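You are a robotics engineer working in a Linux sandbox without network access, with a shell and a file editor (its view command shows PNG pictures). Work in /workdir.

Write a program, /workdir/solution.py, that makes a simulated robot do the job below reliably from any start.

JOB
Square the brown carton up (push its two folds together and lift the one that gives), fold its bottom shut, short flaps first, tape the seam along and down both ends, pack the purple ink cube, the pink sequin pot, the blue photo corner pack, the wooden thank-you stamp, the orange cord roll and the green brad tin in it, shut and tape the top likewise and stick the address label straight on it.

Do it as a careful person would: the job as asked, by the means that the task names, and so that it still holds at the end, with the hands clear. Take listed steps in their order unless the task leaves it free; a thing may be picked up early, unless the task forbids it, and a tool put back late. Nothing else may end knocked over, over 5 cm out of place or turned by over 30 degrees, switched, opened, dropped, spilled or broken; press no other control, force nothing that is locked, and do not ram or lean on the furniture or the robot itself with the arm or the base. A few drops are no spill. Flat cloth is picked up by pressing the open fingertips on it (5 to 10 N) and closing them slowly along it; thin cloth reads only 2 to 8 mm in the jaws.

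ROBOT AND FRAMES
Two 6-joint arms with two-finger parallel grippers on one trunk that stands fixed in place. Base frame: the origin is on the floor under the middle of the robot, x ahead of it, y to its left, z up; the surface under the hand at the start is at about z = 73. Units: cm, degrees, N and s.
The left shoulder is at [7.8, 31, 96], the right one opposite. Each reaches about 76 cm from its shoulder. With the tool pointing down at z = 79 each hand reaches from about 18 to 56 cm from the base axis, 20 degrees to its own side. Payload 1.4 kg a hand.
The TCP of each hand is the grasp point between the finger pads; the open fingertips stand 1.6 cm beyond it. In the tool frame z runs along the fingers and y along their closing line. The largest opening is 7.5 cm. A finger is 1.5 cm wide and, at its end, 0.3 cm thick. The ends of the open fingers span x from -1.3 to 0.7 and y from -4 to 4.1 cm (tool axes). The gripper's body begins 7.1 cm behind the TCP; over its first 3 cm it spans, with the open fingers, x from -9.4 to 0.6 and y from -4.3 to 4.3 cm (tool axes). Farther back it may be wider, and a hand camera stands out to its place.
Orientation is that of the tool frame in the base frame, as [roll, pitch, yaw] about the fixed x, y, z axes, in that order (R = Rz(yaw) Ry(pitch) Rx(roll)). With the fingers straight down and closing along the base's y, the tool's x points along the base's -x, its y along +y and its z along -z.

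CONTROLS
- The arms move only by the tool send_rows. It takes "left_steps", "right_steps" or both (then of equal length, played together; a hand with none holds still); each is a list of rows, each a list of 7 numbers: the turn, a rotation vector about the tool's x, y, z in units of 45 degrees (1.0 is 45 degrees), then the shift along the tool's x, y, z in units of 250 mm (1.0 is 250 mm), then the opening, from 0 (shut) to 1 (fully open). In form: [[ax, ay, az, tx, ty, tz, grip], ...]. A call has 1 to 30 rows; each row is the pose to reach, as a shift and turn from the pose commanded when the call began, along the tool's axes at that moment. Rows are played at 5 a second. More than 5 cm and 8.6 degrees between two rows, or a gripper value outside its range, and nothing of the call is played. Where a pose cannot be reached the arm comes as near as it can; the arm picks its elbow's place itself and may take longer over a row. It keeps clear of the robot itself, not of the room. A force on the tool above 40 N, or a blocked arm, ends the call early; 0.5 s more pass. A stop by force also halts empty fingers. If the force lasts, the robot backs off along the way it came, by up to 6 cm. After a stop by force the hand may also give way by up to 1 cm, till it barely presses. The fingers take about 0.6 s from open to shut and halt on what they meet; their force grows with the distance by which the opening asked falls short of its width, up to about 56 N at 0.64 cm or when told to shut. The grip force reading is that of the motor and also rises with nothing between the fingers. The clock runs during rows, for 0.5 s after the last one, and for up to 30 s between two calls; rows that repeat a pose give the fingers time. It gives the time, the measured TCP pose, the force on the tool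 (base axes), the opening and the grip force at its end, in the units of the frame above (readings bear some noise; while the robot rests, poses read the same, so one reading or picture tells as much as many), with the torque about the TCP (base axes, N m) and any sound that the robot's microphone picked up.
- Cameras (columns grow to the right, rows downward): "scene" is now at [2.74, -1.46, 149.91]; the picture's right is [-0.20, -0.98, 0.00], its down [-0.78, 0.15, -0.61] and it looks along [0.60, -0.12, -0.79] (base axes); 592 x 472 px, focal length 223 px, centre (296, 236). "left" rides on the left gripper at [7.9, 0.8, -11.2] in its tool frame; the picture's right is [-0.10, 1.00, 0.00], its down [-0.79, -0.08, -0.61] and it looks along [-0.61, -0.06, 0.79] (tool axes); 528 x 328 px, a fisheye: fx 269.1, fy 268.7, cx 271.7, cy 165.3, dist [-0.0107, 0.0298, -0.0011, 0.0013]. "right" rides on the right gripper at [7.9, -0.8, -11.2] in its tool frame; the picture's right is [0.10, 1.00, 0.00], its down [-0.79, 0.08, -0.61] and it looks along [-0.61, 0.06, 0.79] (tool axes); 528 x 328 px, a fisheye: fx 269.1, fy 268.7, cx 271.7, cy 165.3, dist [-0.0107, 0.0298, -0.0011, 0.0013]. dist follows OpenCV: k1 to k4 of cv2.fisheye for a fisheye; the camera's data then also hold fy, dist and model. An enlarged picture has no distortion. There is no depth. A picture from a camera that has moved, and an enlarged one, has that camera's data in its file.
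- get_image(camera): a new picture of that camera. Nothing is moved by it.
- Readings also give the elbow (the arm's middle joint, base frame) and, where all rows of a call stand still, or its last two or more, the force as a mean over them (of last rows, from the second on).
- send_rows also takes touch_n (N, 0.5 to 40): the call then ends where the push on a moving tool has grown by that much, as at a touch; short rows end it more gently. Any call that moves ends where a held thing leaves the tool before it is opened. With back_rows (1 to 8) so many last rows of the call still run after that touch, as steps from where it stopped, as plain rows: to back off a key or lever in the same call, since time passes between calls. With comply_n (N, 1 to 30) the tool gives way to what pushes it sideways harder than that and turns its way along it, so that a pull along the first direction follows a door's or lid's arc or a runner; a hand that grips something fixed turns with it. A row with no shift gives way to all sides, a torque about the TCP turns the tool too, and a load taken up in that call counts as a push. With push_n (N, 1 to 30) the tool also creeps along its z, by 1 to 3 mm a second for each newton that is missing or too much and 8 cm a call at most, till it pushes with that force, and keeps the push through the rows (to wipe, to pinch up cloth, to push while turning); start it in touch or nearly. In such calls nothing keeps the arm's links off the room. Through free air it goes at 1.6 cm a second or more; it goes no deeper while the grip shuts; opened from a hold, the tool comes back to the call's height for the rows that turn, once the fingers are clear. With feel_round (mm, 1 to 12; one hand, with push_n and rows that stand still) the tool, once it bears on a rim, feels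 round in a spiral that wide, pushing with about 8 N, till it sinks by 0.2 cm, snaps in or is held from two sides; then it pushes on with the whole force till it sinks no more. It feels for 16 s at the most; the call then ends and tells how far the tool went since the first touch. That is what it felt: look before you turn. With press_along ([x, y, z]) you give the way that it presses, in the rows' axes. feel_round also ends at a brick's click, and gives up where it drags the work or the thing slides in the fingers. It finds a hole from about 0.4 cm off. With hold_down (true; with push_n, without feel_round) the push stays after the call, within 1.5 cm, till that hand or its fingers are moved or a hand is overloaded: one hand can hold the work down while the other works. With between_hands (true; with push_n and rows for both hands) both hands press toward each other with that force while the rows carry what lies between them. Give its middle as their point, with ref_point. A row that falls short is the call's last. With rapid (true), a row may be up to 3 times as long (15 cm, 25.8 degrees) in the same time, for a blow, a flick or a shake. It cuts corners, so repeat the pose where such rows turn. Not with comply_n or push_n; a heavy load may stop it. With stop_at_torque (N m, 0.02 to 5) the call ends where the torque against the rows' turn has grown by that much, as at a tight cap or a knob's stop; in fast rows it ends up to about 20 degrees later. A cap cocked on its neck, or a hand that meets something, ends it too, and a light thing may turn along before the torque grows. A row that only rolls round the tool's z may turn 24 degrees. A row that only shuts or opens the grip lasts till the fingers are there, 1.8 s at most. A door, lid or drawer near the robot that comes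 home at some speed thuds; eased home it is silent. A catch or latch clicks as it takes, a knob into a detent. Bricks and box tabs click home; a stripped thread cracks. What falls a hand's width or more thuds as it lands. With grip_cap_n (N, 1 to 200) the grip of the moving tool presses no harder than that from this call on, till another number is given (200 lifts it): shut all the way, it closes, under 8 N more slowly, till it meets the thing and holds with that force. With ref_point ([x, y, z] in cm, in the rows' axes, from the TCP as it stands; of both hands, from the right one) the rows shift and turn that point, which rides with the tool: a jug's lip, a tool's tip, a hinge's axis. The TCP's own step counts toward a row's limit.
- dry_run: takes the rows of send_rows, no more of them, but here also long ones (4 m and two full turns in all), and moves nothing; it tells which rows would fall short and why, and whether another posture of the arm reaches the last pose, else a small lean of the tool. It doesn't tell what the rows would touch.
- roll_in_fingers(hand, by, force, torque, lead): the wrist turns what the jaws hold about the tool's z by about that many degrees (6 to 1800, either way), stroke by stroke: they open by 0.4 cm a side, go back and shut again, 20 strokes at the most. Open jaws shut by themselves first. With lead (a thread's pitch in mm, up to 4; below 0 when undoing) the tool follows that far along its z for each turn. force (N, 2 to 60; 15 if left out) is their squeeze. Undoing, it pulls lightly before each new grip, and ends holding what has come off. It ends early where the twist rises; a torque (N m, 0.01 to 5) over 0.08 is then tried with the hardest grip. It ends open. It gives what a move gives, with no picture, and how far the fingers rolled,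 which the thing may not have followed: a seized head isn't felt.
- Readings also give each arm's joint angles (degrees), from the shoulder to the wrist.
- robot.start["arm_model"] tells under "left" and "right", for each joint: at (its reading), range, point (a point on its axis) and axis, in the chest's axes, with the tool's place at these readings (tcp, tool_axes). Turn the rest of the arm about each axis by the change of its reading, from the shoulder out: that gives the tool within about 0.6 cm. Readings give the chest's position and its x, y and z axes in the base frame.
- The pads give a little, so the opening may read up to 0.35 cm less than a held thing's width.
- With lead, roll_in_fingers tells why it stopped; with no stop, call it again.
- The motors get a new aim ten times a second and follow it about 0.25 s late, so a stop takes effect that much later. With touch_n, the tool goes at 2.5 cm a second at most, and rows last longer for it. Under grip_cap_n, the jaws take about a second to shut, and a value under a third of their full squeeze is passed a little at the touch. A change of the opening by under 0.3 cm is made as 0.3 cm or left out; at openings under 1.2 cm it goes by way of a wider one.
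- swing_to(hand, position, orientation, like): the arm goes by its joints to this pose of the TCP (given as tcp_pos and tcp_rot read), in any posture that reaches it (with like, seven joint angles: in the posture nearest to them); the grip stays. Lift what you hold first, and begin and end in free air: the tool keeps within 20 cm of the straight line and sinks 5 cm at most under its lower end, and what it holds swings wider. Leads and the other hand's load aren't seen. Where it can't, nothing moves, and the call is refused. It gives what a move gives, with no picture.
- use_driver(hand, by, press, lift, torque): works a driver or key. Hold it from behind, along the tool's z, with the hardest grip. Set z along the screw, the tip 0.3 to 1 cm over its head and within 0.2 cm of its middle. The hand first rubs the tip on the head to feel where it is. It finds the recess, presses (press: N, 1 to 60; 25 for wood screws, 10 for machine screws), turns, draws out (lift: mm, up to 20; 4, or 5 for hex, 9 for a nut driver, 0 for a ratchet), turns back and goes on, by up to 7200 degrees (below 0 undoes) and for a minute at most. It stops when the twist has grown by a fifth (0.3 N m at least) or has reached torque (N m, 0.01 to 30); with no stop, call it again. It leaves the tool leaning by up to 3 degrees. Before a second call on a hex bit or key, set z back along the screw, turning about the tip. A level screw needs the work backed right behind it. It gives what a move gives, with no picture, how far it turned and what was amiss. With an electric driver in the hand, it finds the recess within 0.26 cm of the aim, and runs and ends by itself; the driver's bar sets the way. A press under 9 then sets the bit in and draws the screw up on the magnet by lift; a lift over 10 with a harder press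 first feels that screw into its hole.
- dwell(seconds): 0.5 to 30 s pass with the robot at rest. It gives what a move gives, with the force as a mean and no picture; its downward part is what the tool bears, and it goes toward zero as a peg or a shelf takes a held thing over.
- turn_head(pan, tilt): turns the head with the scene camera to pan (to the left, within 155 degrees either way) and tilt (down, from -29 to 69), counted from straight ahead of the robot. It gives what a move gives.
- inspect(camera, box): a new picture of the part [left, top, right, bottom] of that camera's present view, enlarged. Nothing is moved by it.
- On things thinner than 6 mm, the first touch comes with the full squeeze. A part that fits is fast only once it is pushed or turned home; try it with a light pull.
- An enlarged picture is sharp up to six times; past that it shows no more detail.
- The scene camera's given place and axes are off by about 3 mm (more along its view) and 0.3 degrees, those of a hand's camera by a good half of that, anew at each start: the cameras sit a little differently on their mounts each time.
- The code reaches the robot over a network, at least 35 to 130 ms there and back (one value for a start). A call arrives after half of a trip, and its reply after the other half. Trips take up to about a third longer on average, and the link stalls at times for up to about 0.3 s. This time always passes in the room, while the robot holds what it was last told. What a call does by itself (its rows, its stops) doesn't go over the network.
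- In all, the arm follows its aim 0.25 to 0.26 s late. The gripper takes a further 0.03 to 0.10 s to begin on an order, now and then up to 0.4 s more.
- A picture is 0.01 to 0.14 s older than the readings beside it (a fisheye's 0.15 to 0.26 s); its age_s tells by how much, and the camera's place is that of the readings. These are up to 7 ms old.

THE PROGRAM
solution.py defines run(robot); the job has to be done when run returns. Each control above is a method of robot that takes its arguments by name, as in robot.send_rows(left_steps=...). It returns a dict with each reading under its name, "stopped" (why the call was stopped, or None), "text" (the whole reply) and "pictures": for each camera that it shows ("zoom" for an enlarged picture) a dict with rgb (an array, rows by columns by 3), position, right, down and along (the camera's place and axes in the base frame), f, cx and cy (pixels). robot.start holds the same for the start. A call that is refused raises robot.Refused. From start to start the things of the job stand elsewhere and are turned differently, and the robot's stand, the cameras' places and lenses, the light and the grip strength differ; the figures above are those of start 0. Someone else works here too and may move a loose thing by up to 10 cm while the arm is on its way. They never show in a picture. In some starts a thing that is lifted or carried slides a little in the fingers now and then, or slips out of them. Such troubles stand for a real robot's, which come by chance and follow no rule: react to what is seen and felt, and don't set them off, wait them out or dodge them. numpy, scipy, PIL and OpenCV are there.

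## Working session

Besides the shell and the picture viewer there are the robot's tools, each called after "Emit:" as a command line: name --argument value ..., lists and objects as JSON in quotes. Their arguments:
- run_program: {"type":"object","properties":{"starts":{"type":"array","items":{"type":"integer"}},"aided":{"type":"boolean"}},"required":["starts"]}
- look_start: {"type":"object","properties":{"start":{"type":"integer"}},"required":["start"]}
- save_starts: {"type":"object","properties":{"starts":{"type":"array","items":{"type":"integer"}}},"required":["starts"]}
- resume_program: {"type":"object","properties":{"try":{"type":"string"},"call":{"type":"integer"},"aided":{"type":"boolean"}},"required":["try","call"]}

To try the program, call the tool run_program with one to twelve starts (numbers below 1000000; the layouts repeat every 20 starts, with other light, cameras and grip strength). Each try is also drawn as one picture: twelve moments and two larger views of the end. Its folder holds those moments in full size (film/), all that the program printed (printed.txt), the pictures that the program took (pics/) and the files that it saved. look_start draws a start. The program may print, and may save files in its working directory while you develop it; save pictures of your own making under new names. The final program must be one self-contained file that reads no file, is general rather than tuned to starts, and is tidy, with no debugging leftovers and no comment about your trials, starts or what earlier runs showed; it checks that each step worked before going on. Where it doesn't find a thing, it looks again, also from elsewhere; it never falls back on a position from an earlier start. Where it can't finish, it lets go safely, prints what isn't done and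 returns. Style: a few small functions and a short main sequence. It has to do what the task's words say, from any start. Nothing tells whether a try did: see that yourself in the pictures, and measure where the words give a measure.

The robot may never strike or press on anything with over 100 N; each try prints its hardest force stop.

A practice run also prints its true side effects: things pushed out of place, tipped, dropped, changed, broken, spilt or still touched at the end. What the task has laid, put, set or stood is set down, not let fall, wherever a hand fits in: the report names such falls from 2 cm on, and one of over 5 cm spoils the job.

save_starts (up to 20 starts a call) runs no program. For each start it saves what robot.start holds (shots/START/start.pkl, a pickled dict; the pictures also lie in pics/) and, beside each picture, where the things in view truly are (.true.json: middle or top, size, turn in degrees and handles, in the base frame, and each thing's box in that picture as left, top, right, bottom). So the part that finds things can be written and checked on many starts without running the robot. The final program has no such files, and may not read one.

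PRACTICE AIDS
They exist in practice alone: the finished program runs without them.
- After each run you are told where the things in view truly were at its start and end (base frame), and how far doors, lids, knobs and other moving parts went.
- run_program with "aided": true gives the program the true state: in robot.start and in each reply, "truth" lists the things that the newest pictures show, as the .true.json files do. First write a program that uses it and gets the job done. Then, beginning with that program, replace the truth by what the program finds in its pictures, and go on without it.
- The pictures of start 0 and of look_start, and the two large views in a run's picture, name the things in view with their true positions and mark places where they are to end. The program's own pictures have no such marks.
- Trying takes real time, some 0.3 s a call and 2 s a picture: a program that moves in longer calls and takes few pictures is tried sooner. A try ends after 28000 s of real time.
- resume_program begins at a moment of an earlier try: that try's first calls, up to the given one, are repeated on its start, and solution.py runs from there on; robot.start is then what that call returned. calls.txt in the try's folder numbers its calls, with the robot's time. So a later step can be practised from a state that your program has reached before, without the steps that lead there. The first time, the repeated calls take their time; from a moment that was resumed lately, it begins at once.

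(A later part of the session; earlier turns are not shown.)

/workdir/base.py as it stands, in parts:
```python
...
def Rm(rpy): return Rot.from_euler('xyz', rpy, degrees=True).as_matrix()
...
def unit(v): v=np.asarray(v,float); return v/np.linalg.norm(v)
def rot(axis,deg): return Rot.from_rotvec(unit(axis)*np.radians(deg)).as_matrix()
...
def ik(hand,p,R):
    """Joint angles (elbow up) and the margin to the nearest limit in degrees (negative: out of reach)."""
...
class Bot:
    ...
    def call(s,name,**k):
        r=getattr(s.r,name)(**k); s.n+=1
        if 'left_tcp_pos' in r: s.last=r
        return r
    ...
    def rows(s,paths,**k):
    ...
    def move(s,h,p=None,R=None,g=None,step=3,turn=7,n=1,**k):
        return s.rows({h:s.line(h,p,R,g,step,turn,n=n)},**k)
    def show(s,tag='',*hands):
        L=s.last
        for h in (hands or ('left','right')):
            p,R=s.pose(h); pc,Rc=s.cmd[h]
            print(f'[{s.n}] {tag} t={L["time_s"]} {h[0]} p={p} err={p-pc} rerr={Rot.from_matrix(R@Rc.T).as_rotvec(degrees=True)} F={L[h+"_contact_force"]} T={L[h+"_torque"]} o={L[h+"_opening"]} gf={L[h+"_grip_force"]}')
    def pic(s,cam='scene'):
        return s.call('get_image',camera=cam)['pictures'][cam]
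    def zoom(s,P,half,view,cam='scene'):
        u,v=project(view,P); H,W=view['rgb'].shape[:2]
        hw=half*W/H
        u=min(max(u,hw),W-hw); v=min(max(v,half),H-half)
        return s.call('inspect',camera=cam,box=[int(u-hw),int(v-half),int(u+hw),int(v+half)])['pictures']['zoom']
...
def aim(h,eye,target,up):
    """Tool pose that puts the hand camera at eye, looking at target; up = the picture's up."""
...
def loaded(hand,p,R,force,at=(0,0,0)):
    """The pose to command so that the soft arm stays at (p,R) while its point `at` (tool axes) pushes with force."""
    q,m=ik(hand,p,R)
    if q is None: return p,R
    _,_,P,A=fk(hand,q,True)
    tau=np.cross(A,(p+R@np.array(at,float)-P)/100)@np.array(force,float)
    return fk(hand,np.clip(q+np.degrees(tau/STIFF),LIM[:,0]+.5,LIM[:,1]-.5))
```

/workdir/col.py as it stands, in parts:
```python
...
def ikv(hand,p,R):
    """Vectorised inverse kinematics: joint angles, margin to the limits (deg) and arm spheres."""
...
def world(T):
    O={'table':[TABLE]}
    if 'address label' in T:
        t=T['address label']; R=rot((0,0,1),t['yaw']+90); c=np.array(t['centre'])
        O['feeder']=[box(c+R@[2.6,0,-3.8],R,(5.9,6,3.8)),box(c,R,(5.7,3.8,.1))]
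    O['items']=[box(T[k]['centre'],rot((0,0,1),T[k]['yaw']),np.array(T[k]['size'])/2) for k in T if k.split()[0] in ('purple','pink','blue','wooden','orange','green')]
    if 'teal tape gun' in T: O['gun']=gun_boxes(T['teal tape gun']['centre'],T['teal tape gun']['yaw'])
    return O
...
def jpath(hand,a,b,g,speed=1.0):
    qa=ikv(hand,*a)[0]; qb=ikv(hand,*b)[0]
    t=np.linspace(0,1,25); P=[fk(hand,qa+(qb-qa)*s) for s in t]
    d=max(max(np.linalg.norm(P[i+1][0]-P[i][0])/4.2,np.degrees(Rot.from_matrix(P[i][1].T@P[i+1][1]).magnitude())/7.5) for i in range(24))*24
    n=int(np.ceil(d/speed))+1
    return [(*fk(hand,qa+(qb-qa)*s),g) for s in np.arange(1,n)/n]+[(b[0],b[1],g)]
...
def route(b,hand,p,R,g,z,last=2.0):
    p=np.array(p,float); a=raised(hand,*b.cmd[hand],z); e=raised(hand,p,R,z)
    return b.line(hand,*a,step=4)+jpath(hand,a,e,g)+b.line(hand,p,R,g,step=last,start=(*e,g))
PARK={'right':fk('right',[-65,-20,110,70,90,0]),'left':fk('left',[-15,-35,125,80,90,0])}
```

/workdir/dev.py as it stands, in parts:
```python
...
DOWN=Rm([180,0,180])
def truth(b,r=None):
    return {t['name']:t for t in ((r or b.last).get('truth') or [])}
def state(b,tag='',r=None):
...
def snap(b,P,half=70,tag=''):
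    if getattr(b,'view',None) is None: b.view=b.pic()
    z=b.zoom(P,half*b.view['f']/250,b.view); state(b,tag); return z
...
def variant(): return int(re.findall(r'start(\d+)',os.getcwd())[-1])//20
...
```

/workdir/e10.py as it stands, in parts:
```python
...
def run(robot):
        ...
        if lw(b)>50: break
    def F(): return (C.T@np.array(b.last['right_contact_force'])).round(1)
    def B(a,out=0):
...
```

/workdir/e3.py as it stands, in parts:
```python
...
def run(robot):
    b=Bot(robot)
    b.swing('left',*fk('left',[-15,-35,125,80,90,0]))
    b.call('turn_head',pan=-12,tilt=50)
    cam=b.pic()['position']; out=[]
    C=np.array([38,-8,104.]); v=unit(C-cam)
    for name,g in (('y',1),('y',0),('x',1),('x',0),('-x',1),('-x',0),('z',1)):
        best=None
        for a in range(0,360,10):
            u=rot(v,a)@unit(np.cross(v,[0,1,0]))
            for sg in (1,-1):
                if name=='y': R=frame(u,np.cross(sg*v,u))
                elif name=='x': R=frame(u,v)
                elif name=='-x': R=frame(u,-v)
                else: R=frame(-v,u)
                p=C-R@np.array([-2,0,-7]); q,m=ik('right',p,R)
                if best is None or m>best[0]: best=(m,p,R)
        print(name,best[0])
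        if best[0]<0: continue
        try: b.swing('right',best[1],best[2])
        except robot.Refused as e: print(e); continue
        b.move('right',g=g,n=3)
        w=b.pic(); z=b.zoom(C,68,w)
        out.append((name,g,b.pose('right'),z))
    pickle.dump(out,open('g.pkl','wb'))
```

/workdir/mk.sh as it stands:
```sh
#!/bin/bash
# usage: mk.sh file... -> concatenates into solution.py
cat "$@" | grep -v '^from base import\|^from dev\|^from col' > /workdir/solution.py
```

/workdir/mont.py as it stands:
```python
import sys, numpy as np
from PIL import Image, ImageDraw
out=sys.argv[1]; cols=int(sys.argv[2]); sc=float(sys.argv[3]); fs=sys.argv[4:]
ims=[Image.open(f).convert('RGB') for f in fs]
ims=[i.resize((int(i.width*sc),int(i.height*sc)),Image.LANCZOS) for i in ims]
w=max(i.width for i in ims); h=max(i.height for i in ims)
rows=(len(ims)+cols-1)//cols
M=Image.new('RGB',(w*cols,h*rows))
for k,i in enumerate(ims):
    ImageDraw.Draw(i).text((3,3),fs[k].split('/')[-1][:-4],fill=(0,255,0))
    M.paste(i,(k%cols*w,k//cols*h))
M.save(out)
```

```bash
cd /workdir
cat > e11.py <<'E'
from dev import *
from col import *
ROLLER=np.array([14.1,-5,2.85])
def gunR(move,gamma):
    """gun frame for travel along `move` on a level top; gamma: x_g from straight down toward the travel"""
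    m=unit(move); g=np.radians(gamma); dn=np.array([0,0,-1.])
    x=dn*np.cos(g)+m*np.sin(g); y=dn*np.sin(g)-m*np.cos(g)
    return np.column_stack([x,y,np.cross(x,y)])
def run(robot):
    b=Bot(robot)
    b.rows({h:jpath(h,b.cmd[h],PARK[h],1) for h in PARK})
    b.call('turn_head',pan=-30,tilt=55)
    b.pic(); T=truth(b); t=T['teal tape gun']; G=rot((0,0,1),t['yaw']); g0=np.array([*t['centre'][:2],73])
    Rg=rot((0,1,0),-35)@DOWN; pg=np.array([-5.5,-1.7,2.7])
    R=G@Rg; p=g0+G@pg
    print(ik('right',p,R))
    b.rows({'right':route(b,'right',p-R[:,2]*6,R,.7,88)})
    b.move('right',p,step=1.5); b.show('at','right')
    b.move('right',g=0,n=5); b.show('shut','right')
    b.move('right',p+[0,0,10],step=2); b.show('lift','right'); state(b)
    def pose(c,Gw): return c+Gw@(pg-ROLLER),Gw@Rg
    def roller():
        p,R=b.pose('right'); return p+R@Rg.T@(ROLLER-pg)
    def rep(tag):
        t=truth(b).get('teal tape gun',{})
        print(tag,'roller',roller(),'F',b.last['right_contact_force'],'gun',t.get('centre'),t.get('yaw'),t.get('tilt'),b.last['text'].split('\n')[0][:0],[l for l in b.last['text'].split('\n') if 'sound' in l or 'heard' in l])
    mv=(-1,0,0); Gw=gunR(mv,-35); c=np.array([58,-45,74.25])
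    print(ik('right',*pose(c,Gw)),ik('right',*pose(c-[20,0,0],Gw)),ik('right',*pose(c-[20,0,0],gunR(mv,20))))
    b.rows({'right':route(b,'right',*pose(c+[0,0,4],Gw),0,98)}); rep('above')
    V=c-[8,0,-4]; snap(b,V,60)
    for z in (2,1,0,-1,-2):
        b.move('right',*pose(c+[0,0,z],Gw),step=1); rep(z)
    snap(b,V,60)
    for x in (3,6,10,15):
        b.move('right',*pose(c+[-x,0,-2],Gw),step=1); rep(f'x{x}')
    snap(b,V,60)
    b.move('right',*pose(c+[-20,0,4],Gw),step=1); rep('up'); snap(b,V,60)
    print(b.last['text'][:600])
E
./mk.sh base.py dev.py col.py e11.py; python - <<'E'
import sys; sys.path.insert(0,'/workdir')
from e11 import *
Rg=rot((0,1,0),-35)@DOWN; pg=np.array([-5.5,-1.7,2.7])
def pose(c,Gw): return c+Gw@(pg-ROLLER),Gw@Rg
for g in (-70,-50,-35,-20,0,20,40):
  print(g,[ (ik('right',*pose(np.array([x,-45,74.25]),gunR((-1,0,0),g)))) for x in (58,38)])
E
```

```text
-70 [(array([-46.77,  70.98,  65.64,  92.63,  17.49, -33.99]), np.float64(-4.6308161931222)), (array([-73.58,  60.54,  98.42,  93.83,  41.53, -60.35]), np.float64(-5.834236106517835))]
-50 [(array([-41.89,  65.74,  54.84,  90.22,  25.42,   1.07]), np.float64(-2.2236605256830444)), (array([-64.84,  47.35,  97.57,  91.47,  41.76, -29.12]), np.float64(-3.469473201096548))]
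-35 [(None, -99), (array([-57.09,  44.67,  89.31,  93.31,  43.84,  -6.87]), np.float64(-5.311088918802284))]
-20 [(None, -99), (array([-49.61,  49.09,  74.3 ,  99.28,  47.14,  12.47]), np.float64(-11.277714003576591))]
0 [(None, -99), (array([-41.29,  70.13,  33.18, 119.99,  52.01,  33.15]), np.float64(-31.989148061154424))]
20 [(None, -99), (None, -99)]
40 [(None, -99), (None, -99)]
```

```bash
cd /workdir; cat > g3.py <<'E'
from col import *
DOWN=Rm([180,0,180]); ROLLER=np.array([14.1,-5,2.85])
def gunR(move,gamma):
    m=unit(move); g=np.radians(gamma); dn=np.array([0,0,-1.])
    x=dn*np.cos(g)+m*np.sin(g); y=dn*np.sin(g)-m*np.cos(g)
    return np.column_stack([x,y,np.cross(x,y)])
pg=np.array([-5.5,-1.7,2.8])
res=[]
for flip in (0,1):
  for tilt in range(-40,51,10):
    if flip and tilt>39: tilt=39
    Rg=rot((0,1,0),-tilt)@DOWN@rot((0,0,1),180*flip)
    for az in range(0,360,15):
      m=np.array([np.cos(np.radians(az)),np.sin(np.radians(az)),0])
      cs=np.array([(x,y,0) for x in (35,40,45,50,55) for y in (-30,-25,-20,-15,-10)],float)
      out=[]
      for H in (11,18.3):
        def M(s,z,g):
            G=gunR(m,g); return ikv('right',cs+m*s+[0,0,73+z]+G@(pg-ROLLER),np.broadcast_to(G@Rg,(len(cs),3,3)))[1]
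        a=np.max([np.minimum(M(-12.6,H-6,g),M(-12,H+1,g)) for g in (0,15,30)],0)
        t=np.max([M(0,H+1,g) for g in (-60,-45,-30,-15,0,15,30)],0)
        f=np.minimum(np.minimum(M(12,H+1,-55),M(12.6,H-6,-55)),M(12.6,H-6,-25))
        out.append(np.minimum(np.minimum(a,t),f))
      res.append((flip,tilt,az,np.array(out).reshape(2,5,5)))
for flip in (0,1):
    r=sorted([x for x in res if x[0]==flip],key=lambda x:-x[3].max(-1).min(0)[1:].min())[:8]
    for x in r: print(x[:3],'by x: top',x[3][0].max(-1).round(0),'y',x[3][0].argmax(-1)*5-30,'bottom',x[3][1].max(-1).round(0),x[3][1].argmax(-1)*5-30)
E
python g3.py
```

```text
(0, 30, 150) by x: top [-15. -29. -22. -15. -23.] y [-25 -20 -20 -25 -15] bottom [-15. -29. -10. -19. -29.] [-25 -20 -25 -20 -10]
(0, -10, 105) by x: top [-45. -34. -30. -31. -32.] y [-20 -20 -10 -10 -10] bottom [-28. -28. -30. -31. -32.] [-20 -10 -10 -10 -10]
(0, 20, 150) by x: top [-21. -34. -30. -27. -21.] y [-30 -15 -15 -15 -20] bottom [-34. -18. -12. -13. -25.] [-20 -30 -30 -25 -15]
(0, 10, 165) by x: top [-11. -12. -22. -30. -28.] y [-25 -25 -25 -10 -15] bottom [-32. -23. -10. -19. -34.] [-10 -15 -20 -15 -10]
(0, 20, 135) by x: top [-43. -35. -32. -30. -24.] y [-25 -25 -25 -30 -30] bottom [-43. -26. -25. -24. -24.] [-25 -30 -30 -30 -30]
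(0, -10, 120) by x: top [-36. -32. -33. -35. -35.] y [-10 -10 -10 -10 -10] bottom [-30. -32. -33. -35. -35.] [-10 -10 -10 -10 -10]
(0, 30, 135) by x: top [-35. -36. -24. -22. -21.] y [-30 -30 -30 -30 -30] bottom [-35. -36. -24. -22. -27.] [-30 -30 -30 -30 -25]
(0, 0, 75) by x: top [-41. -37. -37. -37. -37.] y [-30 -30 -30 -30 -30] bottom [-37. -37. -37. -37. -37.] [-30 -30 -30 -30 -30]
(1, 10, 120) by x: top [19. 27. 33. 34. 36.] y [-10 -15 -10 -10 -10] bottom [19. 28. 35. 42. 45.] [-10 -20 -15 -15 -10]
(1, 10, 105) by x: top [15. 23. 28. 34. 38.] y [-25 -25 -20 -20 -20] bottom [17. 26. 33. 40. 43.] [-30 -30 -30 -30 -25]
(1, 20, 120) by x: top [15. 22. 29. 36. 40.] y [-10 -20 -20 -20 -20] bottom [15. 25. 32. 39. 42.] [-10 -30 -25 -25 -20]
(1, 20, 105) by x: top [13. 20. 27. 34. 39.] y [-30 -30 -30 -30 -30] bottom [13. 20. 27. 34. 39.] [-30 -30 -30 -30 -30]
(1, 10, 90) by x: top [13. 20. 26. 31. 36.] y [-30 -30 -30 -30 -30] bottom [13. 20. 26. 31. 36.] [-30 -30 -30 -30 -30]
(1, 10, 135) by x: top [21. 21. 19. 19. 21.] y [-10 -10 -10 -10 -10] bottom [26. 34. 37. 38. 38.] [-10 -10 -10 -10 -10]
(1, 30, 105) by x: top [15. 18. 23. 28. 32.] y [-30 -30 -30 -30 -30] bottom [15. 18. 23. 28. 29.] [-30 -30 -30 -30 -25]
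(1, 30, 90) by x: top [15. 16. 18. 21. 24.] y [-30 -30 -30 -30 -30] bottom [ 7. 16. 18. 21. 20.] [-30 -30 -30 -30 -30]
```

```bash
cd /workdir; cat > g4.py <<'E'
from col import *
import pickle
DOWN=Rm([180,0,180])
for s in range(10):
    S=pickle.load(open(f'runs/006_start{s}/survey.pkl','rb'))
    if s==0: print(type(S), S.keys() if isinstance(S,dict) else len(S))
    T=S['truth'] if isinstance(S,dict) else S[0]
    if not isinstance(T,dict): T={t['name']:t for t in T}
    t=T['teal tape gun']; out=f"{s} gun {t['centre'][:2]} {t['yaw']} carton {T['brown carton inside']['top'][:2]} {T['brown carton inside']['yaw']} | "
    for tilt in (0,15,30):
        Rg=rot((0,1,0),-tilt)@DOWN@rot((0,0,1),180)
        for d in range(0,90,2):
            G=rot((0,0,1),t['yaw']+d); p=np.array([*t['centre'][:2],73])+G@[-9,-1.7,2.8]
            q,m=ik('right',p,G@Rg)
            if m>2: break
        out+=f' t{tilt}: +{d}'
    print(out)
E
python g4.py
```

```text
<class 'dict'> dict_keys(['truth', 'pics'])Traceback (most recent call last):
  File "/workdir/g4.py", line 9, in <module>
    t=T['teal tape gun']; out=f"{s} gun {t['centre'][:2]} {t['yaw']} carton {T['brown carton inside']['top'][:2]} {T['brown carton inside']['yaw']} | "
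      ~^^^^^^^^^^^^^^^^^
KeyError: 'teal tape gun'
```

```bash
cd /workdir; sed -i "s/    t=T\['teal tape gun'\]; out/    if 'teal tape gun' not in T: print(s,'none'); continue\n    t=T['teal tape gun']; out/" g4.py; python g4.py
```

```text
<class 'dict'> dict_keys(['truth', 'pics'])
0 none
1 gun [46.5, -50.6] 3.0 carton [37.4, -11.5] -106.0 |  t0: +18 t15: +14 t30: +12
2 none
3 none
4 none
5 gun [47.4, -53.7] 14.0 carton [46.2, -16.8] -88.0 |  t0: +6 t15: +2 t30: +0
6 gun [37.5, -51.3] 1.0 carton [31.0, -15.4] -78.0 |  t0: +10 t15: +4 t30: +2
7 none
8 none
9 none
```

```bash
cd /workdir; python - <<'E'
s=open('e11.py').read()
s=s.replace("Rg=rot((0,1,0),-35)@DOWN; pg=np.array([-5.5,-1.7,2.7])","Rg=rot((0,1,0),-18)@DOWN@rot((0,0,1),180); pg=np.array([-6,-1.7,2.8])")
s=s.replace("    R=G@Rg; p=g0+G@pg\n","    R=rot((0,0,1),15)@G@Rg; p=g0+G@pg\n")
s=s.replace("mv=(-1,0,0); Gw=gunR(mv,-35); c=np.array([58,-45,74.25])","mv=(0,1,0); Gw=gunR(mv,-10); c=np.array([50,-62,74.25])")
s=s.replace("c-[20,0,0]","c+[0,20,0]").replace("c-[8,0,-4]","c+[0,10,4]").replace("c+[-x,0,-2]","c+[0,x,-2]").replace("c+[-20,0,4]","c+[0,20,4]")
open('e11.py','w').write(s)
E
./mk.sh base.py dev.py col.py e11.py
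```

```text
(no output)
```

Emit:
run_program --starts '[1]' --aided true

```text
start 1: the program ran to its end; ended at 34 s after 24 calls; force stops 0; side effects: swap gun is still touched; picture: runs/020_start1/film.png
truly, at the start (base frame, cm): brown carton middle [41.7, -12.7, 73.2], turned -106.0 degrees; purple ink cube middle [35.2, 30.9, 74.6], turned -102.0 degrees; brown carton inside top [37.4, -11.5, 80.8], turned -106.0 degrees; pink sequin pot middle [34.1, 23.4, 74.8], turned -97.0 degrees; blue photo corner pack middle [33.0, 15.9, 74.7], turned -101.0 degrees; wooden thank-you stamp middle [42.7, 29.8, 74.7], turned -96.0 degrees; orange cord roll middle [41.6, 22.3, 74.9], turned -100.0 degrees; green brad tin middle [40.5, 14.8, 74.5], turned -95.0 degrees; address label middle [55.6, 11.2, 80.5], turned -80.0 degrees; brown carton left bottom flap middle [34.5, -7.0, 73.8], turned to 0.0 degrees (shut 90.0, open 0.0); brown carton front bottom flap middle [33.2, -10.2, 73.2], turned to 0.0 degrees (shut 90.0, open 0.0); brown carton left wall middle [42.7, -9.3, 73.8], turned to 2.0 degrees (shut 90.0, open 0.0); brown carton back bottom flap middle [29.0, -24.6, 74.1], turned to 0.0 degrees (shut 90.0, open 0.0); supplies tray middle [37.9, 22.8, 73.5], turned -98.0 degrees; brown carton back wall middle [37.5, -27.1, 74.1], turned to 178.0 degrees (shut 90.0, open 0.0); brown carton left top flap middle [50.8, -11.7, 73.8], turned to 0.0 degrees (shut 90.0, open 0.0)
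truly, at the end (base frame, cm): brown carton middle [41.7, -12.7, 73.2], turned -106.0 degrees; purple ink cube middle [35.2, 30.9, 74.6], turned -102.0 degrees; brown carton inside top [37.4, -11.5, 80.8], turned -106.0 degrees; pink sequin pot middle [34.1, 23.4, 74.8], turned -97.0 degrees; blue photo corner pack middle [33.0, 15.9, 74.7], turned -101.0 degrees; wooden thank-you stamp middle [42.7, 29.8, 74.7], turned -96.0 degrees; orange cord roll middle [41.6, 22.3, 74.9], turned -100.0 degrees; green brad tin middle [40.5, 14.8, 74.5], turned -95.0 degrees; address label middle [55.6, 11.2, 80.5], turned -80.0 degrees; teal tape gun middle [48.5, -44.2, 90.8], turned -114.0 degrees; brown carton back top flap middle [46.1, -29.6, 74.1], turned to 0.0 degrees (shut 90.0, open 0.0); brown carton back wall middle [37.5, -27.1, 74.1], turned to 178.0 degrees (shut 90.0, open 0.0); brown carton back bottom flap middle [29.0, -24.6, 74.1], turned to 0.0 degrees (shut 90.0, open 0.0); supplies tray middle [37.9, 22.8, 73.5], turned -98.0 degrees; brown carton front top flap middle [50.2, -15.2, 73.2], turned to 0.0 degrees (shut 90.0, open 0.0); carton leaflet middle [74.7, -21.8, 86.3], turned -90.0 degrees
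truly, parts that move: brown carton left bottom flap turns from 90 (shut) to 0 (open) degrees: 0 at the start, 0 to 0 on the way, 0 at the end; brown carton front bottom flap turns from 90 (shut) to 0 (open) degrees: 0 at the start, 0 to 0 on the way, 0 at the end; brown carton left wall turns from 90 (shut) to 0 (open) degrees: 2 at the start, 2 to 2 on the way, 2 at the end; brown carton back bottom flap turns from 90 (shut) to 0 (open) degrees: 0 at the start, 0 to 0 on the way, 0 at the end; brown carton back wall turns from 90 (shut) to 0 (open) degrees: 178 at the start, 178 to 178 on the way, 178 at the end; brown carton left top flap turns from 90 (shut) to 0 (open) degrees: 0 at the start, 0 to 0 on the way, 0 at the end; window handle turns from 0 (shut) to 90 (open) degrees: 0 at the start, 0 to 0 on the way, 0 at the end; brown carton back top flap turns from 90 (shut) to 0 (open) degrees: 0 at the start, 0 to 0 on the way, 0 at the end
.11,  75.08, -15.39]), np.float64(37.737914864984475)) (array([-40.38,  24.23, 119.81, -30.17,  45.84,   3.81]), np.float64(43.844597327325))
[7] REACH right 0 32 [ 40.6  -52.61  88.85] (array([-44.73,  22.04, 104.69,  44.8 ,  74.06, 118.45]), np.float64(-0.4528843486995413))
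above roller [ 48.42 -60.3   76.82] F [-0.2, -0.1, -2.6] gun [49.0, -63.7, 90.9] -116.0 86  []
[11]  C[41.7, -12.7, 73.2] yaw-106.0 tilt0 in[37.4, -11.5, 80.8],-106.0 teal tape gun[49.0, -63.7, 90.9] yaw-116.0 tilt86 btf=0 bw=178
2 roller [ 48.38 -60.22  74.9 ] F [1.1, 0.1, -3.1] gun [48.9, -63.7, 89.0] -117.0 86  []
1 roller [ 49.12 -60.84  74.77] F [0.4, -0.6, -1.4] gun [49.4, -64.0, 89.0] -105.0 88  []
0 roller [ 50.12 -61.55  74.58] F [-1.6, 1.3, 2.2] gun [50.0, -64.3, 89.0] -92.0 90  []
-1 roller [ 50.89 -62.29  74.5 ] F [0.4, 0.0, 5.0] gun [50.5, -64.7, 89.1] -85.0 91  []
-2 roller [ 51.76 -63.08  74.4 ] F [-1.1, 0.4, 6.8] gun [51.0, -65.0, 89.2] -77.0 93  []
[17]  C[41.7, -12.7, 73.2] yaw-106.0 tilt0 in[37.4, -11.5, 80.8],-106.0 teal tape gun[51.0, -65.0, 89.2] yaw-77.0 tilt93 btf=0 bw=178
x3 roller [ 51.89 -61.54  74.4 ] F [1.4, -1.1, 3.9] gun [50.8, -63.2, 89.3] -79.0 94  []
x6 roller [ 52.11 -58.84  74.34] F [0.5, -1.9, 4.9] gun [51.0, -60.4, 89.3] -79.0 94  []
x10 roller [ 52.16 -54.47  74.32] F [2.4, -1.2, 4.4] gun [51.0, -56.2, 89.3] -78.0 94  []
x15 roller [ 52.46 -49.12  74.28] F [0.8, -1.4, 4.2] gun [51.2, -51.0, 89.3] -77.0 94  []
[22]  C[41.7, -12.7, 73.2] yaw-106.0 tilt0 in[37.4, -11.5, 80.8],-106.0 teal tape gun[51.2, -51.0, 89.3] yaw-77.0 tilt94 btf=0 bw=178 C[74.7, -21.8, 86.3] yaw-90.0 tilt0 bbf=0 ftf=0
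up roller [ 47.89 -40.84  76.52] F [0.7, -0.5, -4.9] gun [48.5, -44.2, 90.8] -114.0 86  []
[24]  C[41.7, -12.7, 73.2] yaw-106.0 tilt0 in[37.4, -11.5, 80.8],-106.0 teal tape gun[48.5, -44.2, 90.8] yaw-114.0 tilt86 btf=0 bw=178 bbf=0 ftf=0 C[74.7, -21.8, 86.3] yaw-90.0 tilt0
time_s: 34.0
left_tcp_pos: [16.72, 33.05, 99.39]
left_tcp_rot: [179.8, 10.1, -164.8]
left_contact_force: [0.4, -0.3, 0.4]
left_torque: [0.02, -0.01, -0.03]
left_opening: 7.5
left_grip_force: 0.1
left_joint angles: [-15.6, -35.1, 0.0, 124.6, 80.4, 90.2, -0.4]
left_elbow: [-6.71, 26.52, 117.61]
right_tcp_pos: [49.2, -41.36, 96.84]
right_tcp_rot: [-159.5, 67.1, -160.5]
right_contact_force: [0.7, -0.5, -4.9]
right_torque: [0.1, -0.03, 0.0]
right_opening: 2.18
right_grip_force: 54.6
right_joint angles: [-19.0, 0.8, 0.0, 133.0, -21.6, 74.7, -14.6]
right_elbow: [8.19, -30.82, 122.41]
right joints all
```

```bash
cd /workdir; head -8 runs/020_start1/printed.txt; python mont.py pics/m.png 2 1.2 runs/020_start1/pics/*_zoom.png
```

```text
(array([-44.73,  38.79, 113.84,  18.9 ,  74.06, 118.45]), np.float64(-0.4528843486995413))
[4] REACH right 3 4 [ 40.6  -52.61  75.8 ] (array([-44.73,  38.79, 113.84,  18.9 ,  74.06, 118.45]), np.float64(-0.4528843486995413))
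[5] at t=11.5 r p=[ 40.48 -52.67  76.08] err=[-0.12 -0.06  0.28] rerr=[-0.03  0.09  0.4 ] F=[-0.6, 1.3, 1.1] T=[-0.03, -0.02, 0.01] o=5.3 gf=0.0
[5] REACH right 0 5 [ 40.6  -52.61  75.8 ] (array([-44.73,  38.79, 113.84,  18.9 ,  74.06, 118.45]), np.float64(-0.4528843486995413))
[6] shut t=13.3 r p=[ 40.69 -52.87  76.17] err=[ 0.09 -0.26  0.37] rerr=[-0.18 -0.37  0.21] F=[-1.1, 0.9, 3.3] T=[0.08, 0.19, 0.0] o=2.18 gf=54.5
[6] REACH right 0 5 [ 40.6  -52.61  77.8 ] (array([-44.73,  35.57, 113.39,  22.57,  74.06, 118.45]), np.float64(-0.4528843486995413))
[7] lift t=14.8 r p=[ 39.7  -52.88  84.85] err=[-0.9  -0.27 -0.95] rerr=[-0.44  2.91  0.24] F=[-0.4, -0.2, -5.6] T=[-0.18, 0.25, 0.0] o=2.18 gf=54.4
[7]  C[41.7, -12.7, 73.2] yaw-106.0 tilt0 in[37.4, -11.5, 80.8],-106.0 teal tape gun[44.8, -48.7, 84.0] yaw20.0 tilt4 btf=0 bw=178 bbf=0 ftf=0 ltf=0
```

View /workdir/pics/m.png

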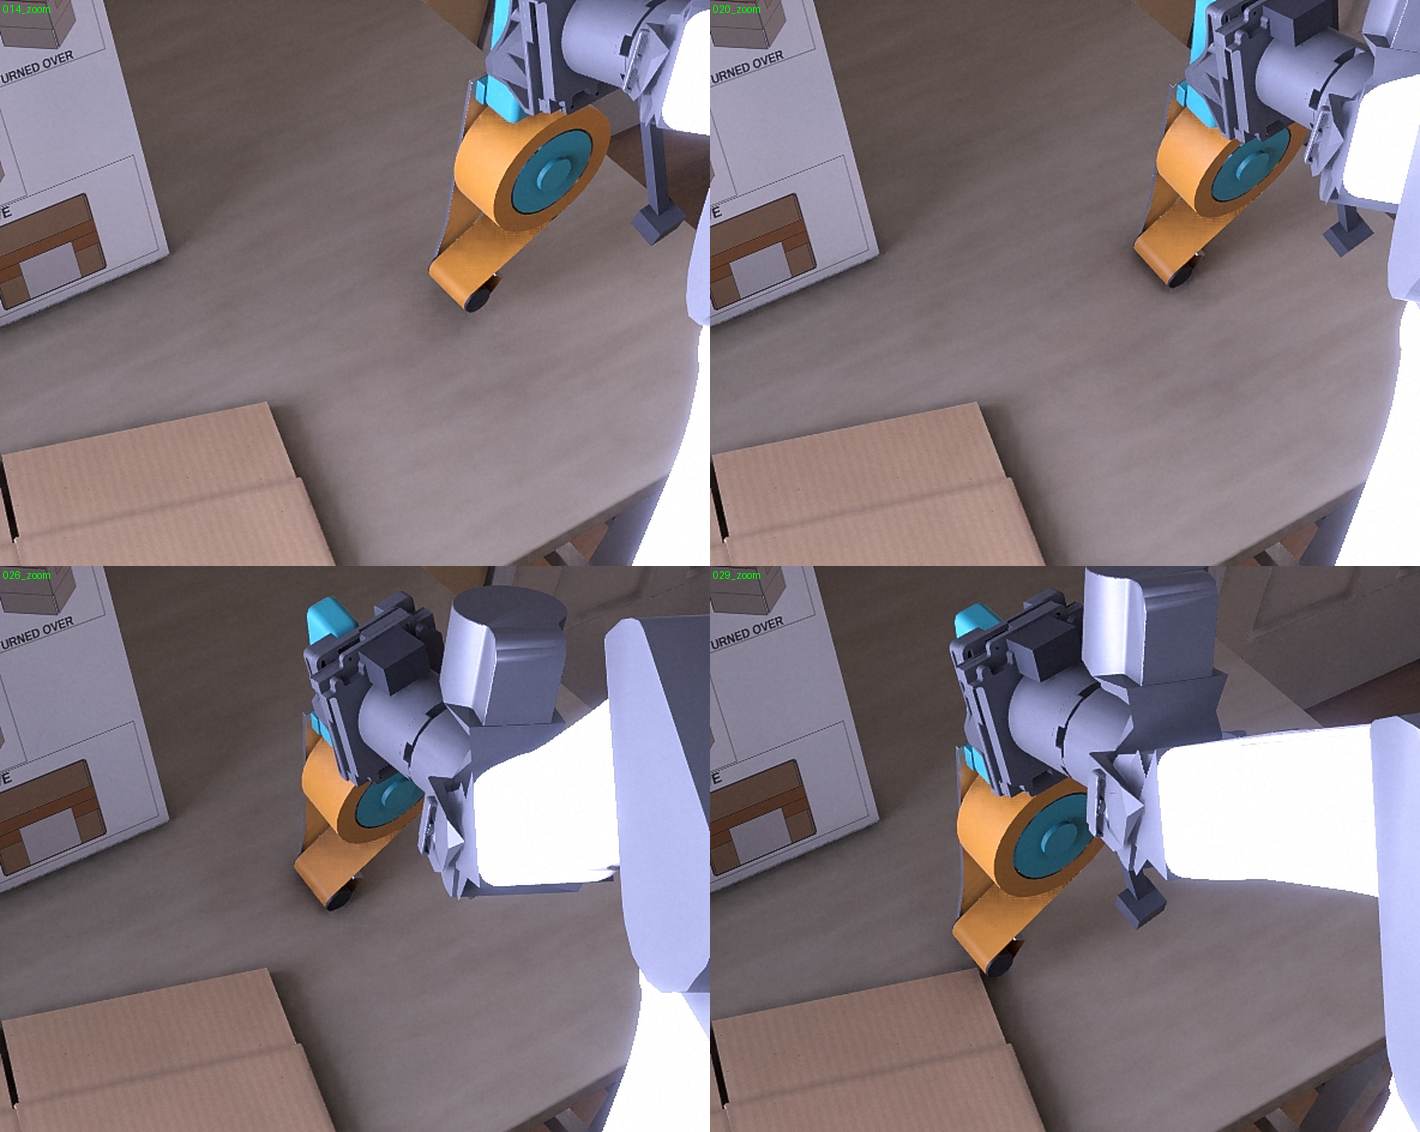

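```bash
cd /workdir; cat >> dev.py <<'E'
ROLLER=np.array([14.1,-5,2.85])
def gunR(move,gamma):
    """gun frame for travel along `move` on a level top; gamma: x_g from straight down toward the travel"""
    m=unit(move); g=np.radians(gamma); dn=np.array([0,0,-1.])
    x=dn*np.cos(g)+m*np.sin(g); y=dn*np.sin(g)-m*np.cos(g)
    return np.column_stack([x,y,np.cross(x,y)])
def extra(r):
    return [l for l in r['text'].split('\n') if not re.match(r'(time_s|left|right|chest|head pan|truth|\s*$|\s*[\[{])',l)]
E
cat > e12.py <<'E'
from dev import *
from col import *
def run(robot):
    b=Bot(robot)
    b.rows({h:jpath(h,b.cmd[h],PARK[h],1) for h in PARK})
    b.call('turn_head',pan=-30,tilt=55)
    b.pic(); T=truth(b); t=T['teal tape gun']; G=rot((0,0,1),t['yaw']); g0=np.array([*t['centre'][:2],73])
    Rg=rot((0,1,0),-18)@DOWN@rot((0,0,1),180); pg=np.array([-6,-1.7,2.8])
    R=rot((0,0,1),17)@G@Rg; p=g0+G@pg
    b.rows({'right':route(b,'right',p-R[:,2]*6,R,.7,88)})
    b.move('right',p,step=1.5)
    b.move('right',g=0,n=5)
    b.move('right',p+[0,0,10],step=2)
    def pose(c,Gw,F=(0,0,0)):
        p,R=c+Gw@(pg-ROLLER),Gw@Rg
        p1,R1=loaded('right',p,R,(0,0,4.2),Rg.T@([1.5,0,2.5]-pg)); p2,R2=loaded('right',p,R,F,Rg.T@(ROLLER-pg))
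        return p1+p2-p,R1@R.T@R2
    def roller():
        p,R=b.pose('right'); return p+R@Rg.T@(ROLLER-pg)
    def rep(tag):
        t=truth(b).get('brown carton back wall',{})
        print(tag,'roller',roller(),'F',b.last['right_contact_force'],t.get('centre'),extra(b.last))
    def look():
        v=b.pic('left'); b.zoom(roller()+[0,-3,1],75,v,'left')
    mv=(0,1,0); Gw=gunR(mv,-10); c=np.array([42,-34,75.55])
    L=aim('left',np.array([30,-2,88.]),c+[0,8,2],(0,0,1)); print(ik('left',*L),L[0])
    b.rows({'right':route(b,'right',*pose(c+[0,0,4],Gw),0,98),'left':route(b,'left',*L,1,95)}); rep('above')
    b.move('right',*pose(c,Gw),step=1); rep(0); look()
    b.move('right',*pose(c,Gw,(0,0,-6)),step=1); rep('press'); look()
    for x in (3,6,10):
        b.move('right',*pose(c+[0,x,0],Gw,(0,0,-6)),step=1); rep(f'x{x}')
    look()
    b.move('right',*pose(c+[0,12,1.5],Gw),step=1); rep('up')
    b.move('right',*pose(c+[0,15,4],Gw),step=1); rep('up'); look()
    for g in (10,30,45,60,75):
        b.move('right',*pose(c+[0,15,4+max(0,g-40)*.12],gunR(mv,g)),step=2); rep(g)
        if g in(30,60,75): look()
    b.move('right',*pose(c+[0,15,12],gunR(mv,40)),step=2); rep('away'); look()
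    print(list(truth(b)))
E
./mk.sh base.py dev.py col.py e12.py; python - <<'E'
import sys; sys.path.insert(0,'/workdir')
from e12 import *
L=aim('left',np.array([30,-2,88.]),np.array([42,-26,77.5]),(0,0,1)); print(ik('left',*L),L[0])
for e in ([25,-2,90.],[34,2,92.],[40,2,90.],[40,4,95.]):
  for up in ((0,0,1),(0,0,-1),(1,0,0),(-1,0,0)):
    L=aim('left',np.array(e),np.array([42,-26,77.5]),up); print(e,up,ik('left',*L)[1],L[0])
E
```

```text
(array([  53.3 ,   86.54,  100.87, -114.09,   80.3 , -171.41]), np.float64(-53.41069865617763)) [ 35.82 -13.61  83.55]
[25, -2, 90.0] (0, 0, 1) -57.73478729742999 [ 32.44 -12.48  85.18]
[25, -2, 90.0] (0, 0, -1) 63.10811772845665 [ 32.15 -12.12  84.09]
[25, -2, 90.0] (1, 0, 0) 22.272236460819087 [ 32.8  -12.01  84.77]
[25, -2, 90.0] (-1, 0, 0) 41.36822733924961 [ 31.8  -12.59  84.5 ]
[34, 2, 92.0] (0, 0, 1) -49.65986214392487 [ 37.46 -10.06  86.42]
[34, 2, 92.0] (0, 0, -1) 49.53177285792074 [37.28 -9.56 85.36]
[34, 2, 92.0] (1, 0, 0) 20.69448385059276 [37.95 -9.67 85.94]
[34, 2, 92.0] (-1, 0, 0) 23.980755228261046 [36.8  -9.94 85.83]
[40, 2, 90.0] (0, 0, 1) -41.29997255478773 [ 40.93 -10.74  84.96]
[40, 2, 90.0] (0, 0, -1) 45.02770378918726 [ 40.86 -10.26  83.88]
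[40, 2, 90.0] (1, 0, 0) 20.465364695122105 [ 41.48 -10.46  84.42]
[40, 2, 90.0] (-1, 0, 0) -99 [ 40.3  -10.54  84.42]
[40, 4, 95.0] (0, 0, 1) -46.554478912205724 [40.83 -8.12 88.61]
[40, 4, 95.0] (0, 0, -1) 31.016099401745578 [40.75 -7.53 87.59]
[40, 4, 95.0] (1, 0, 0) 16.471780957605944 [41.38 -7.79 88.1 ]
[40, 4, 95.0] (-1, 0, 0) -99 [40.2  -7.87 88.1 ]
```

```bash
cd /workdir; sed -i "s/np.array(\[30,-2,88.\]),c+\[0,8,2\],(0,0,1)/np.array([26,4,90.]),c+[0,10,6],(0,0,-1)/" e12.py; ./mk.sh base.py dev.py col.py e12.py
```

```text
(no output)
```

Emit:
run_program --starts '[1]' --aided true

```text
start 1: the program ran to its end; ended at 42 s after 38 calls; force stops 0; side effects: swap gun is still touched; picture: runs/021_start1/film.png
truly, at the start (base frame, cm): brown carton middle [41.7, -12.7, 73.2], turned -106.0 degrees; purple ink cube middle [35.2, 30.9, 74.6], turned -102.0 degrees; brown carton inside top [37.4, -11.5, 80.8], turned -106.0 degrees; pink sequin pot middle [34.1, 23.4, 74.8], turned -97.0 degrees; blue photo corner pack middle [33.0, 15.9, 74.7], turned -101.0 degrees; wooden thank-you stamp middle [42.7, 29.8, 74.7], turned -96.0 degrees; orange cord roll middle [41.6, 22.3, 74.9], turned -100.0 degrees; green brad tin middle [40.5, 14.8, 74.5], turned -95.0 degrees; address label middle [55.6, 11.2, 80.5], turned -80.0 degrees; brown carton left bottom flap middle [34.5, -7.0, 73.8], turned to 0.0 degrees (shut 90.0, open 0.0); brown carton front bottom flap middle [33.2, -10.2, 73.2], turned to 0.0 degrees (shut 90.0, open 0.0); brown carton left wall middle [42.7, -9.3, 73.8], turned to 2.0 degrees (shut 90.0, open 0.0); brown carton back bottom flap middle [29.0, -24.6, 74.1], turned to 0.0 degrees (shut 90.0,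 open 0.0); supplies tray middle [37.9, 22.8, 73.5], turned -98.0 degrees; brown carton back wall middle [37.5, -27.1, 74.1], turned to 178.0 degrees (shut 90.0, open 0.0); brown carton left top flap middle [50.8, -11.7, 73.8], turned to 0.0 degrees (shut 90.0, open 0.0)
truly, at the end (base frame, cm): brown carton middle [41.7, -12.7, 73.2], turned -106.0 degrees; purple ink cube middle [35.2, 30.9, 74.6], turned -102.0 degrees; brown carton inside top [37.4, -11.5, 80.8], turned -106.0 degrees; pink sequin pot middle [34.1, 23.4, 74.8], turned -97.0 degrees; blue photo corner pack middle [33.0, 15.9, 74.7], turned -101.0 degrees; address label middle [55.6, 11.2, 80.5], turned -80.0 degrees; teal tape gun middle [42.0, -32.0, 95.3], turned 88.0 degrees; brown carton left bottom flap middle [34.5, -7.0, 73.8], turned to 0.0 degrees (shut 90.0, open 0.0); brown carton front bottom flap middle [33.2, -10.2, 73.2], turned to 0.0 degrees (shut 90.0, open 0.0); brown carton left wall middle [42.7, -9.3, 73.8], turned to 2.0 degrees (shut 90.0, open 0.0); brown carton back bottom flap middle [29.0, -24.6, 74.1], turned to 0.0 degrees (shut 90.0, open 0.0); brown carton left top flap middle [50.8, -11.7, 73.8], turned to 0.0 degrees (shut 90.0, open 0.0); brown carton front top flap middle [50.2, -15.2, 73.2], turned to 0.0 degrees (shut 90.0, open 0.0); brown carton back wall middle [37.5, -27.1, 74.1], turned to 178.0 degrees (shut 90.0, open 0.0); brown carton back top flap middle [46.1, -29.6, 74.1], turned to 0.4 degrees (shut 90.0, open 0.0); supplies tray middle [37.9, 22.8, 73.5], turned -98.0 degrees
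truly, parts that move: brown carton left bottom flap turns from 90 (shut) to 0 (open) degrees: 0 at the start, 0 to 0 on the way, 0 at the end; brown carton front bottom flap turns from 90 (shut) to 0 (open) degrees: 0 at the start, 0 to 0 on the way, 0 at the end; brown carton left wall turns from 90 (shut) to 0 (open) degrees: 2 at the start, 2 to 2 on the way, 2 at the end; brown carton back bottom flap turns from 90 (shut) to 0 (open) degrees: 0 at the start, 0 to 0 on the way, 0 at the end; brown carton back wall turns from 90 (shut) to 0 (open) degrees: 178 at the start, 178 to 178 on the way, 178 at the end; brown carton left top flap turns from 90 (shut) to 0 (open) degrees: 0 at the start, 0 to 0 on the way, 0 at the end; window handle turns from 0 (shut) to 90 (open) degrees: 0 at the start, 0 to 0 on the way, 0 at the end; brown carton back top flap turns from 90 (shut) to 0 (open) degrees: 0 at the start, 0 to 0.4 on the way, 0.4 at the end
(array([ 53.1 ,  24.18, 109.  ,   9.53,  85.63,   0.01]), np.float64(66.00163547455217)) [32.49 -7.4  85.95]
above roller [ 42.25 -33.81  79.87] F [1.1, -0.5, -3.9] None []
0 roller [ 42.01 -33.83  75.79] F [0.2, -0.2, -1.9] None []
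press roller [ 40.51 -33.74  74.75] F [-0.7, -0.1, 1.2] None []
x3 roller [ 40.52 -31.53  74.77] F [-0.1, -0.4, 0.5] [37.5, -27.1, 73.9] []
x6 roller [ 40.61 -28.7   74.84] F [-0.7, -1.1, -0.4] [37.5, -27.1, 73.9] []
x10 roller [ 40.88 -24.84  74.97] F [-1.0, -1.6, -1.0] [37.5, -27.1, 73.9] []
up roller [ 42.39 -21.73  77.37] F [-1.1, -1.1, -3.5] None []
up roller [ 42.54 -18.7   79.87] F [-2.0, -1.3, -5.3] None []
10 roller [ 42.15 -18.89  79.73] F [2.0, 0.8, -3.1] None []
30 roller [ 42.38 -19.07  79.64] F [-0.3, -0.1, -4.6] None []
45 roller [ 41.98 -19.31  79.99] F [-0.6, 0.2, -3.0] [37.5, -27.1, 74.1] []
60 roller [ 41.91 -18.89  81.95] F [0.6, -0.4, -4.1] [37.5, -27.1, 74.1] []
75 roller [ 41.95 -18.61  85.08] F [-0.3, -1.6, 2.6] [37.5, -27.1, 73.9] []
away roller [ 42.01 -18.73  87.88] F [-0.1, 0.4, -6.0] None []
['brown carton', 'purple ink cube', 'brown carton inside', 'pink sequin pot', 'blue photo corner pack', 'wooden thank-you stamp', 'orange cord roll', 'green brad tin', 'address label', 'teal tape gun', 'brown carton left bottom flap', 'brown carton front bottom flap', 'brown carton left wall', 'brown carton back bottom flap', 'brown carton left top flap', 'brown carton front top flap']
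```

```bash
cd /workdir; python mont.py pics/m.png 4 .75 runs/021_start1/pics/*_zoom.png
```

```text
(no output)
```

View /workdir/pics/m.png

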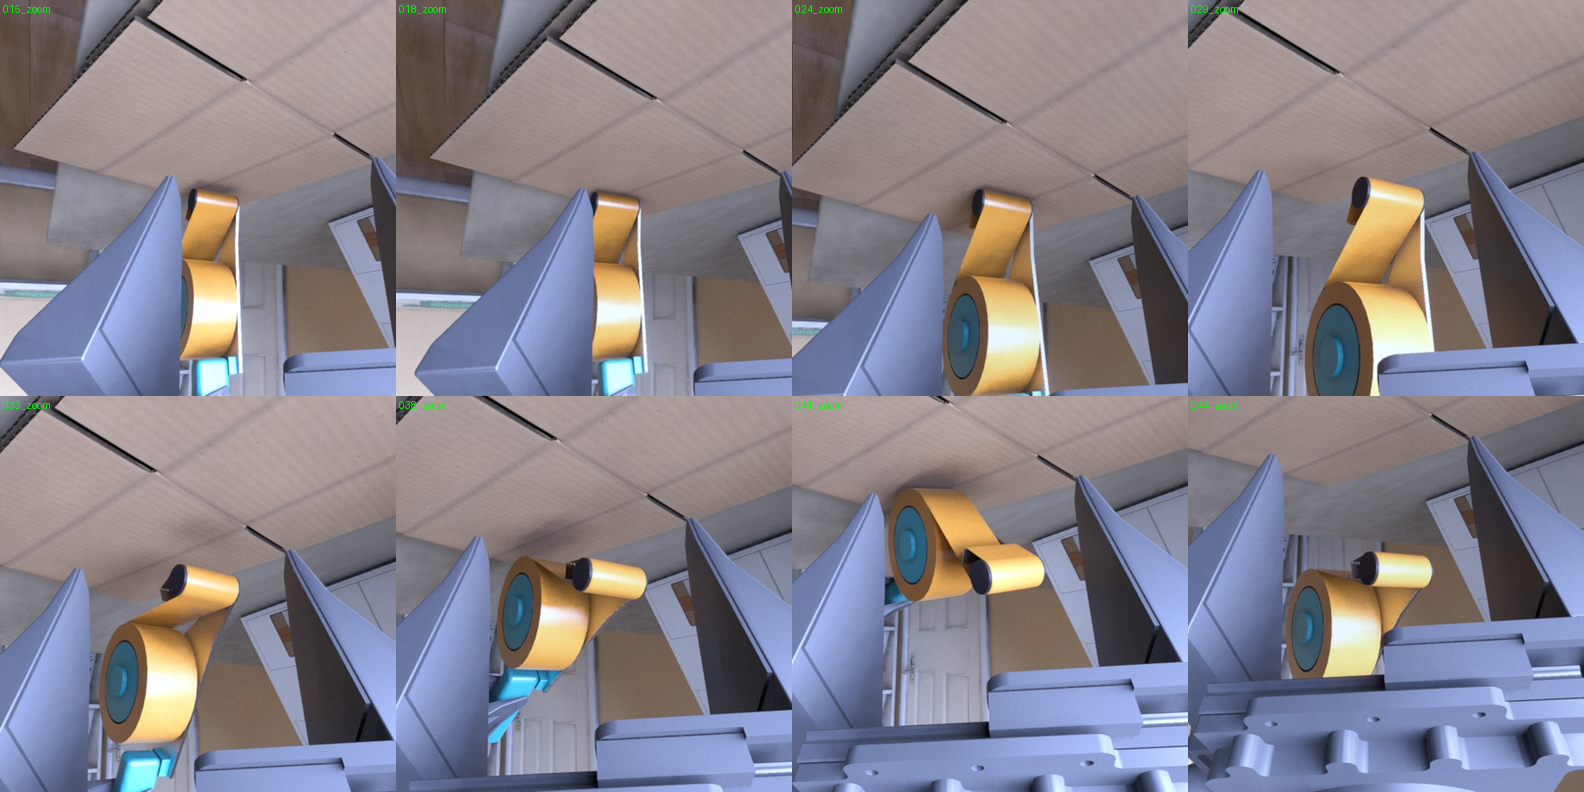

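```bash
cd /workdir; ls runs/016_start1/pics | grep png; python - <<'E'
from PIL import Image
import glob
fs=sorted(glob.glob('runs/016_start1/pics/0[12]*_right.png'))[:1]+sorted(glob.glob('runs/016_start1/pics/0[12]*_left.png'))[:1]
M=Image.new('RGB',(1500,750))
for k,f in enumerate(fs):
    M.paste(Image.open(f).crop((200,70,350,220)).resize((750,750),Image.BICUBIC),(750*k,0))
M.save('pics/m.png')
E
```

```text
000_left.png
000_right.png
000_scene.png
002_scene.png
012_scene.png
013_zoom.png
022_right.png
023_left.png
024_scene.png
029_right.png
030_left.png
```

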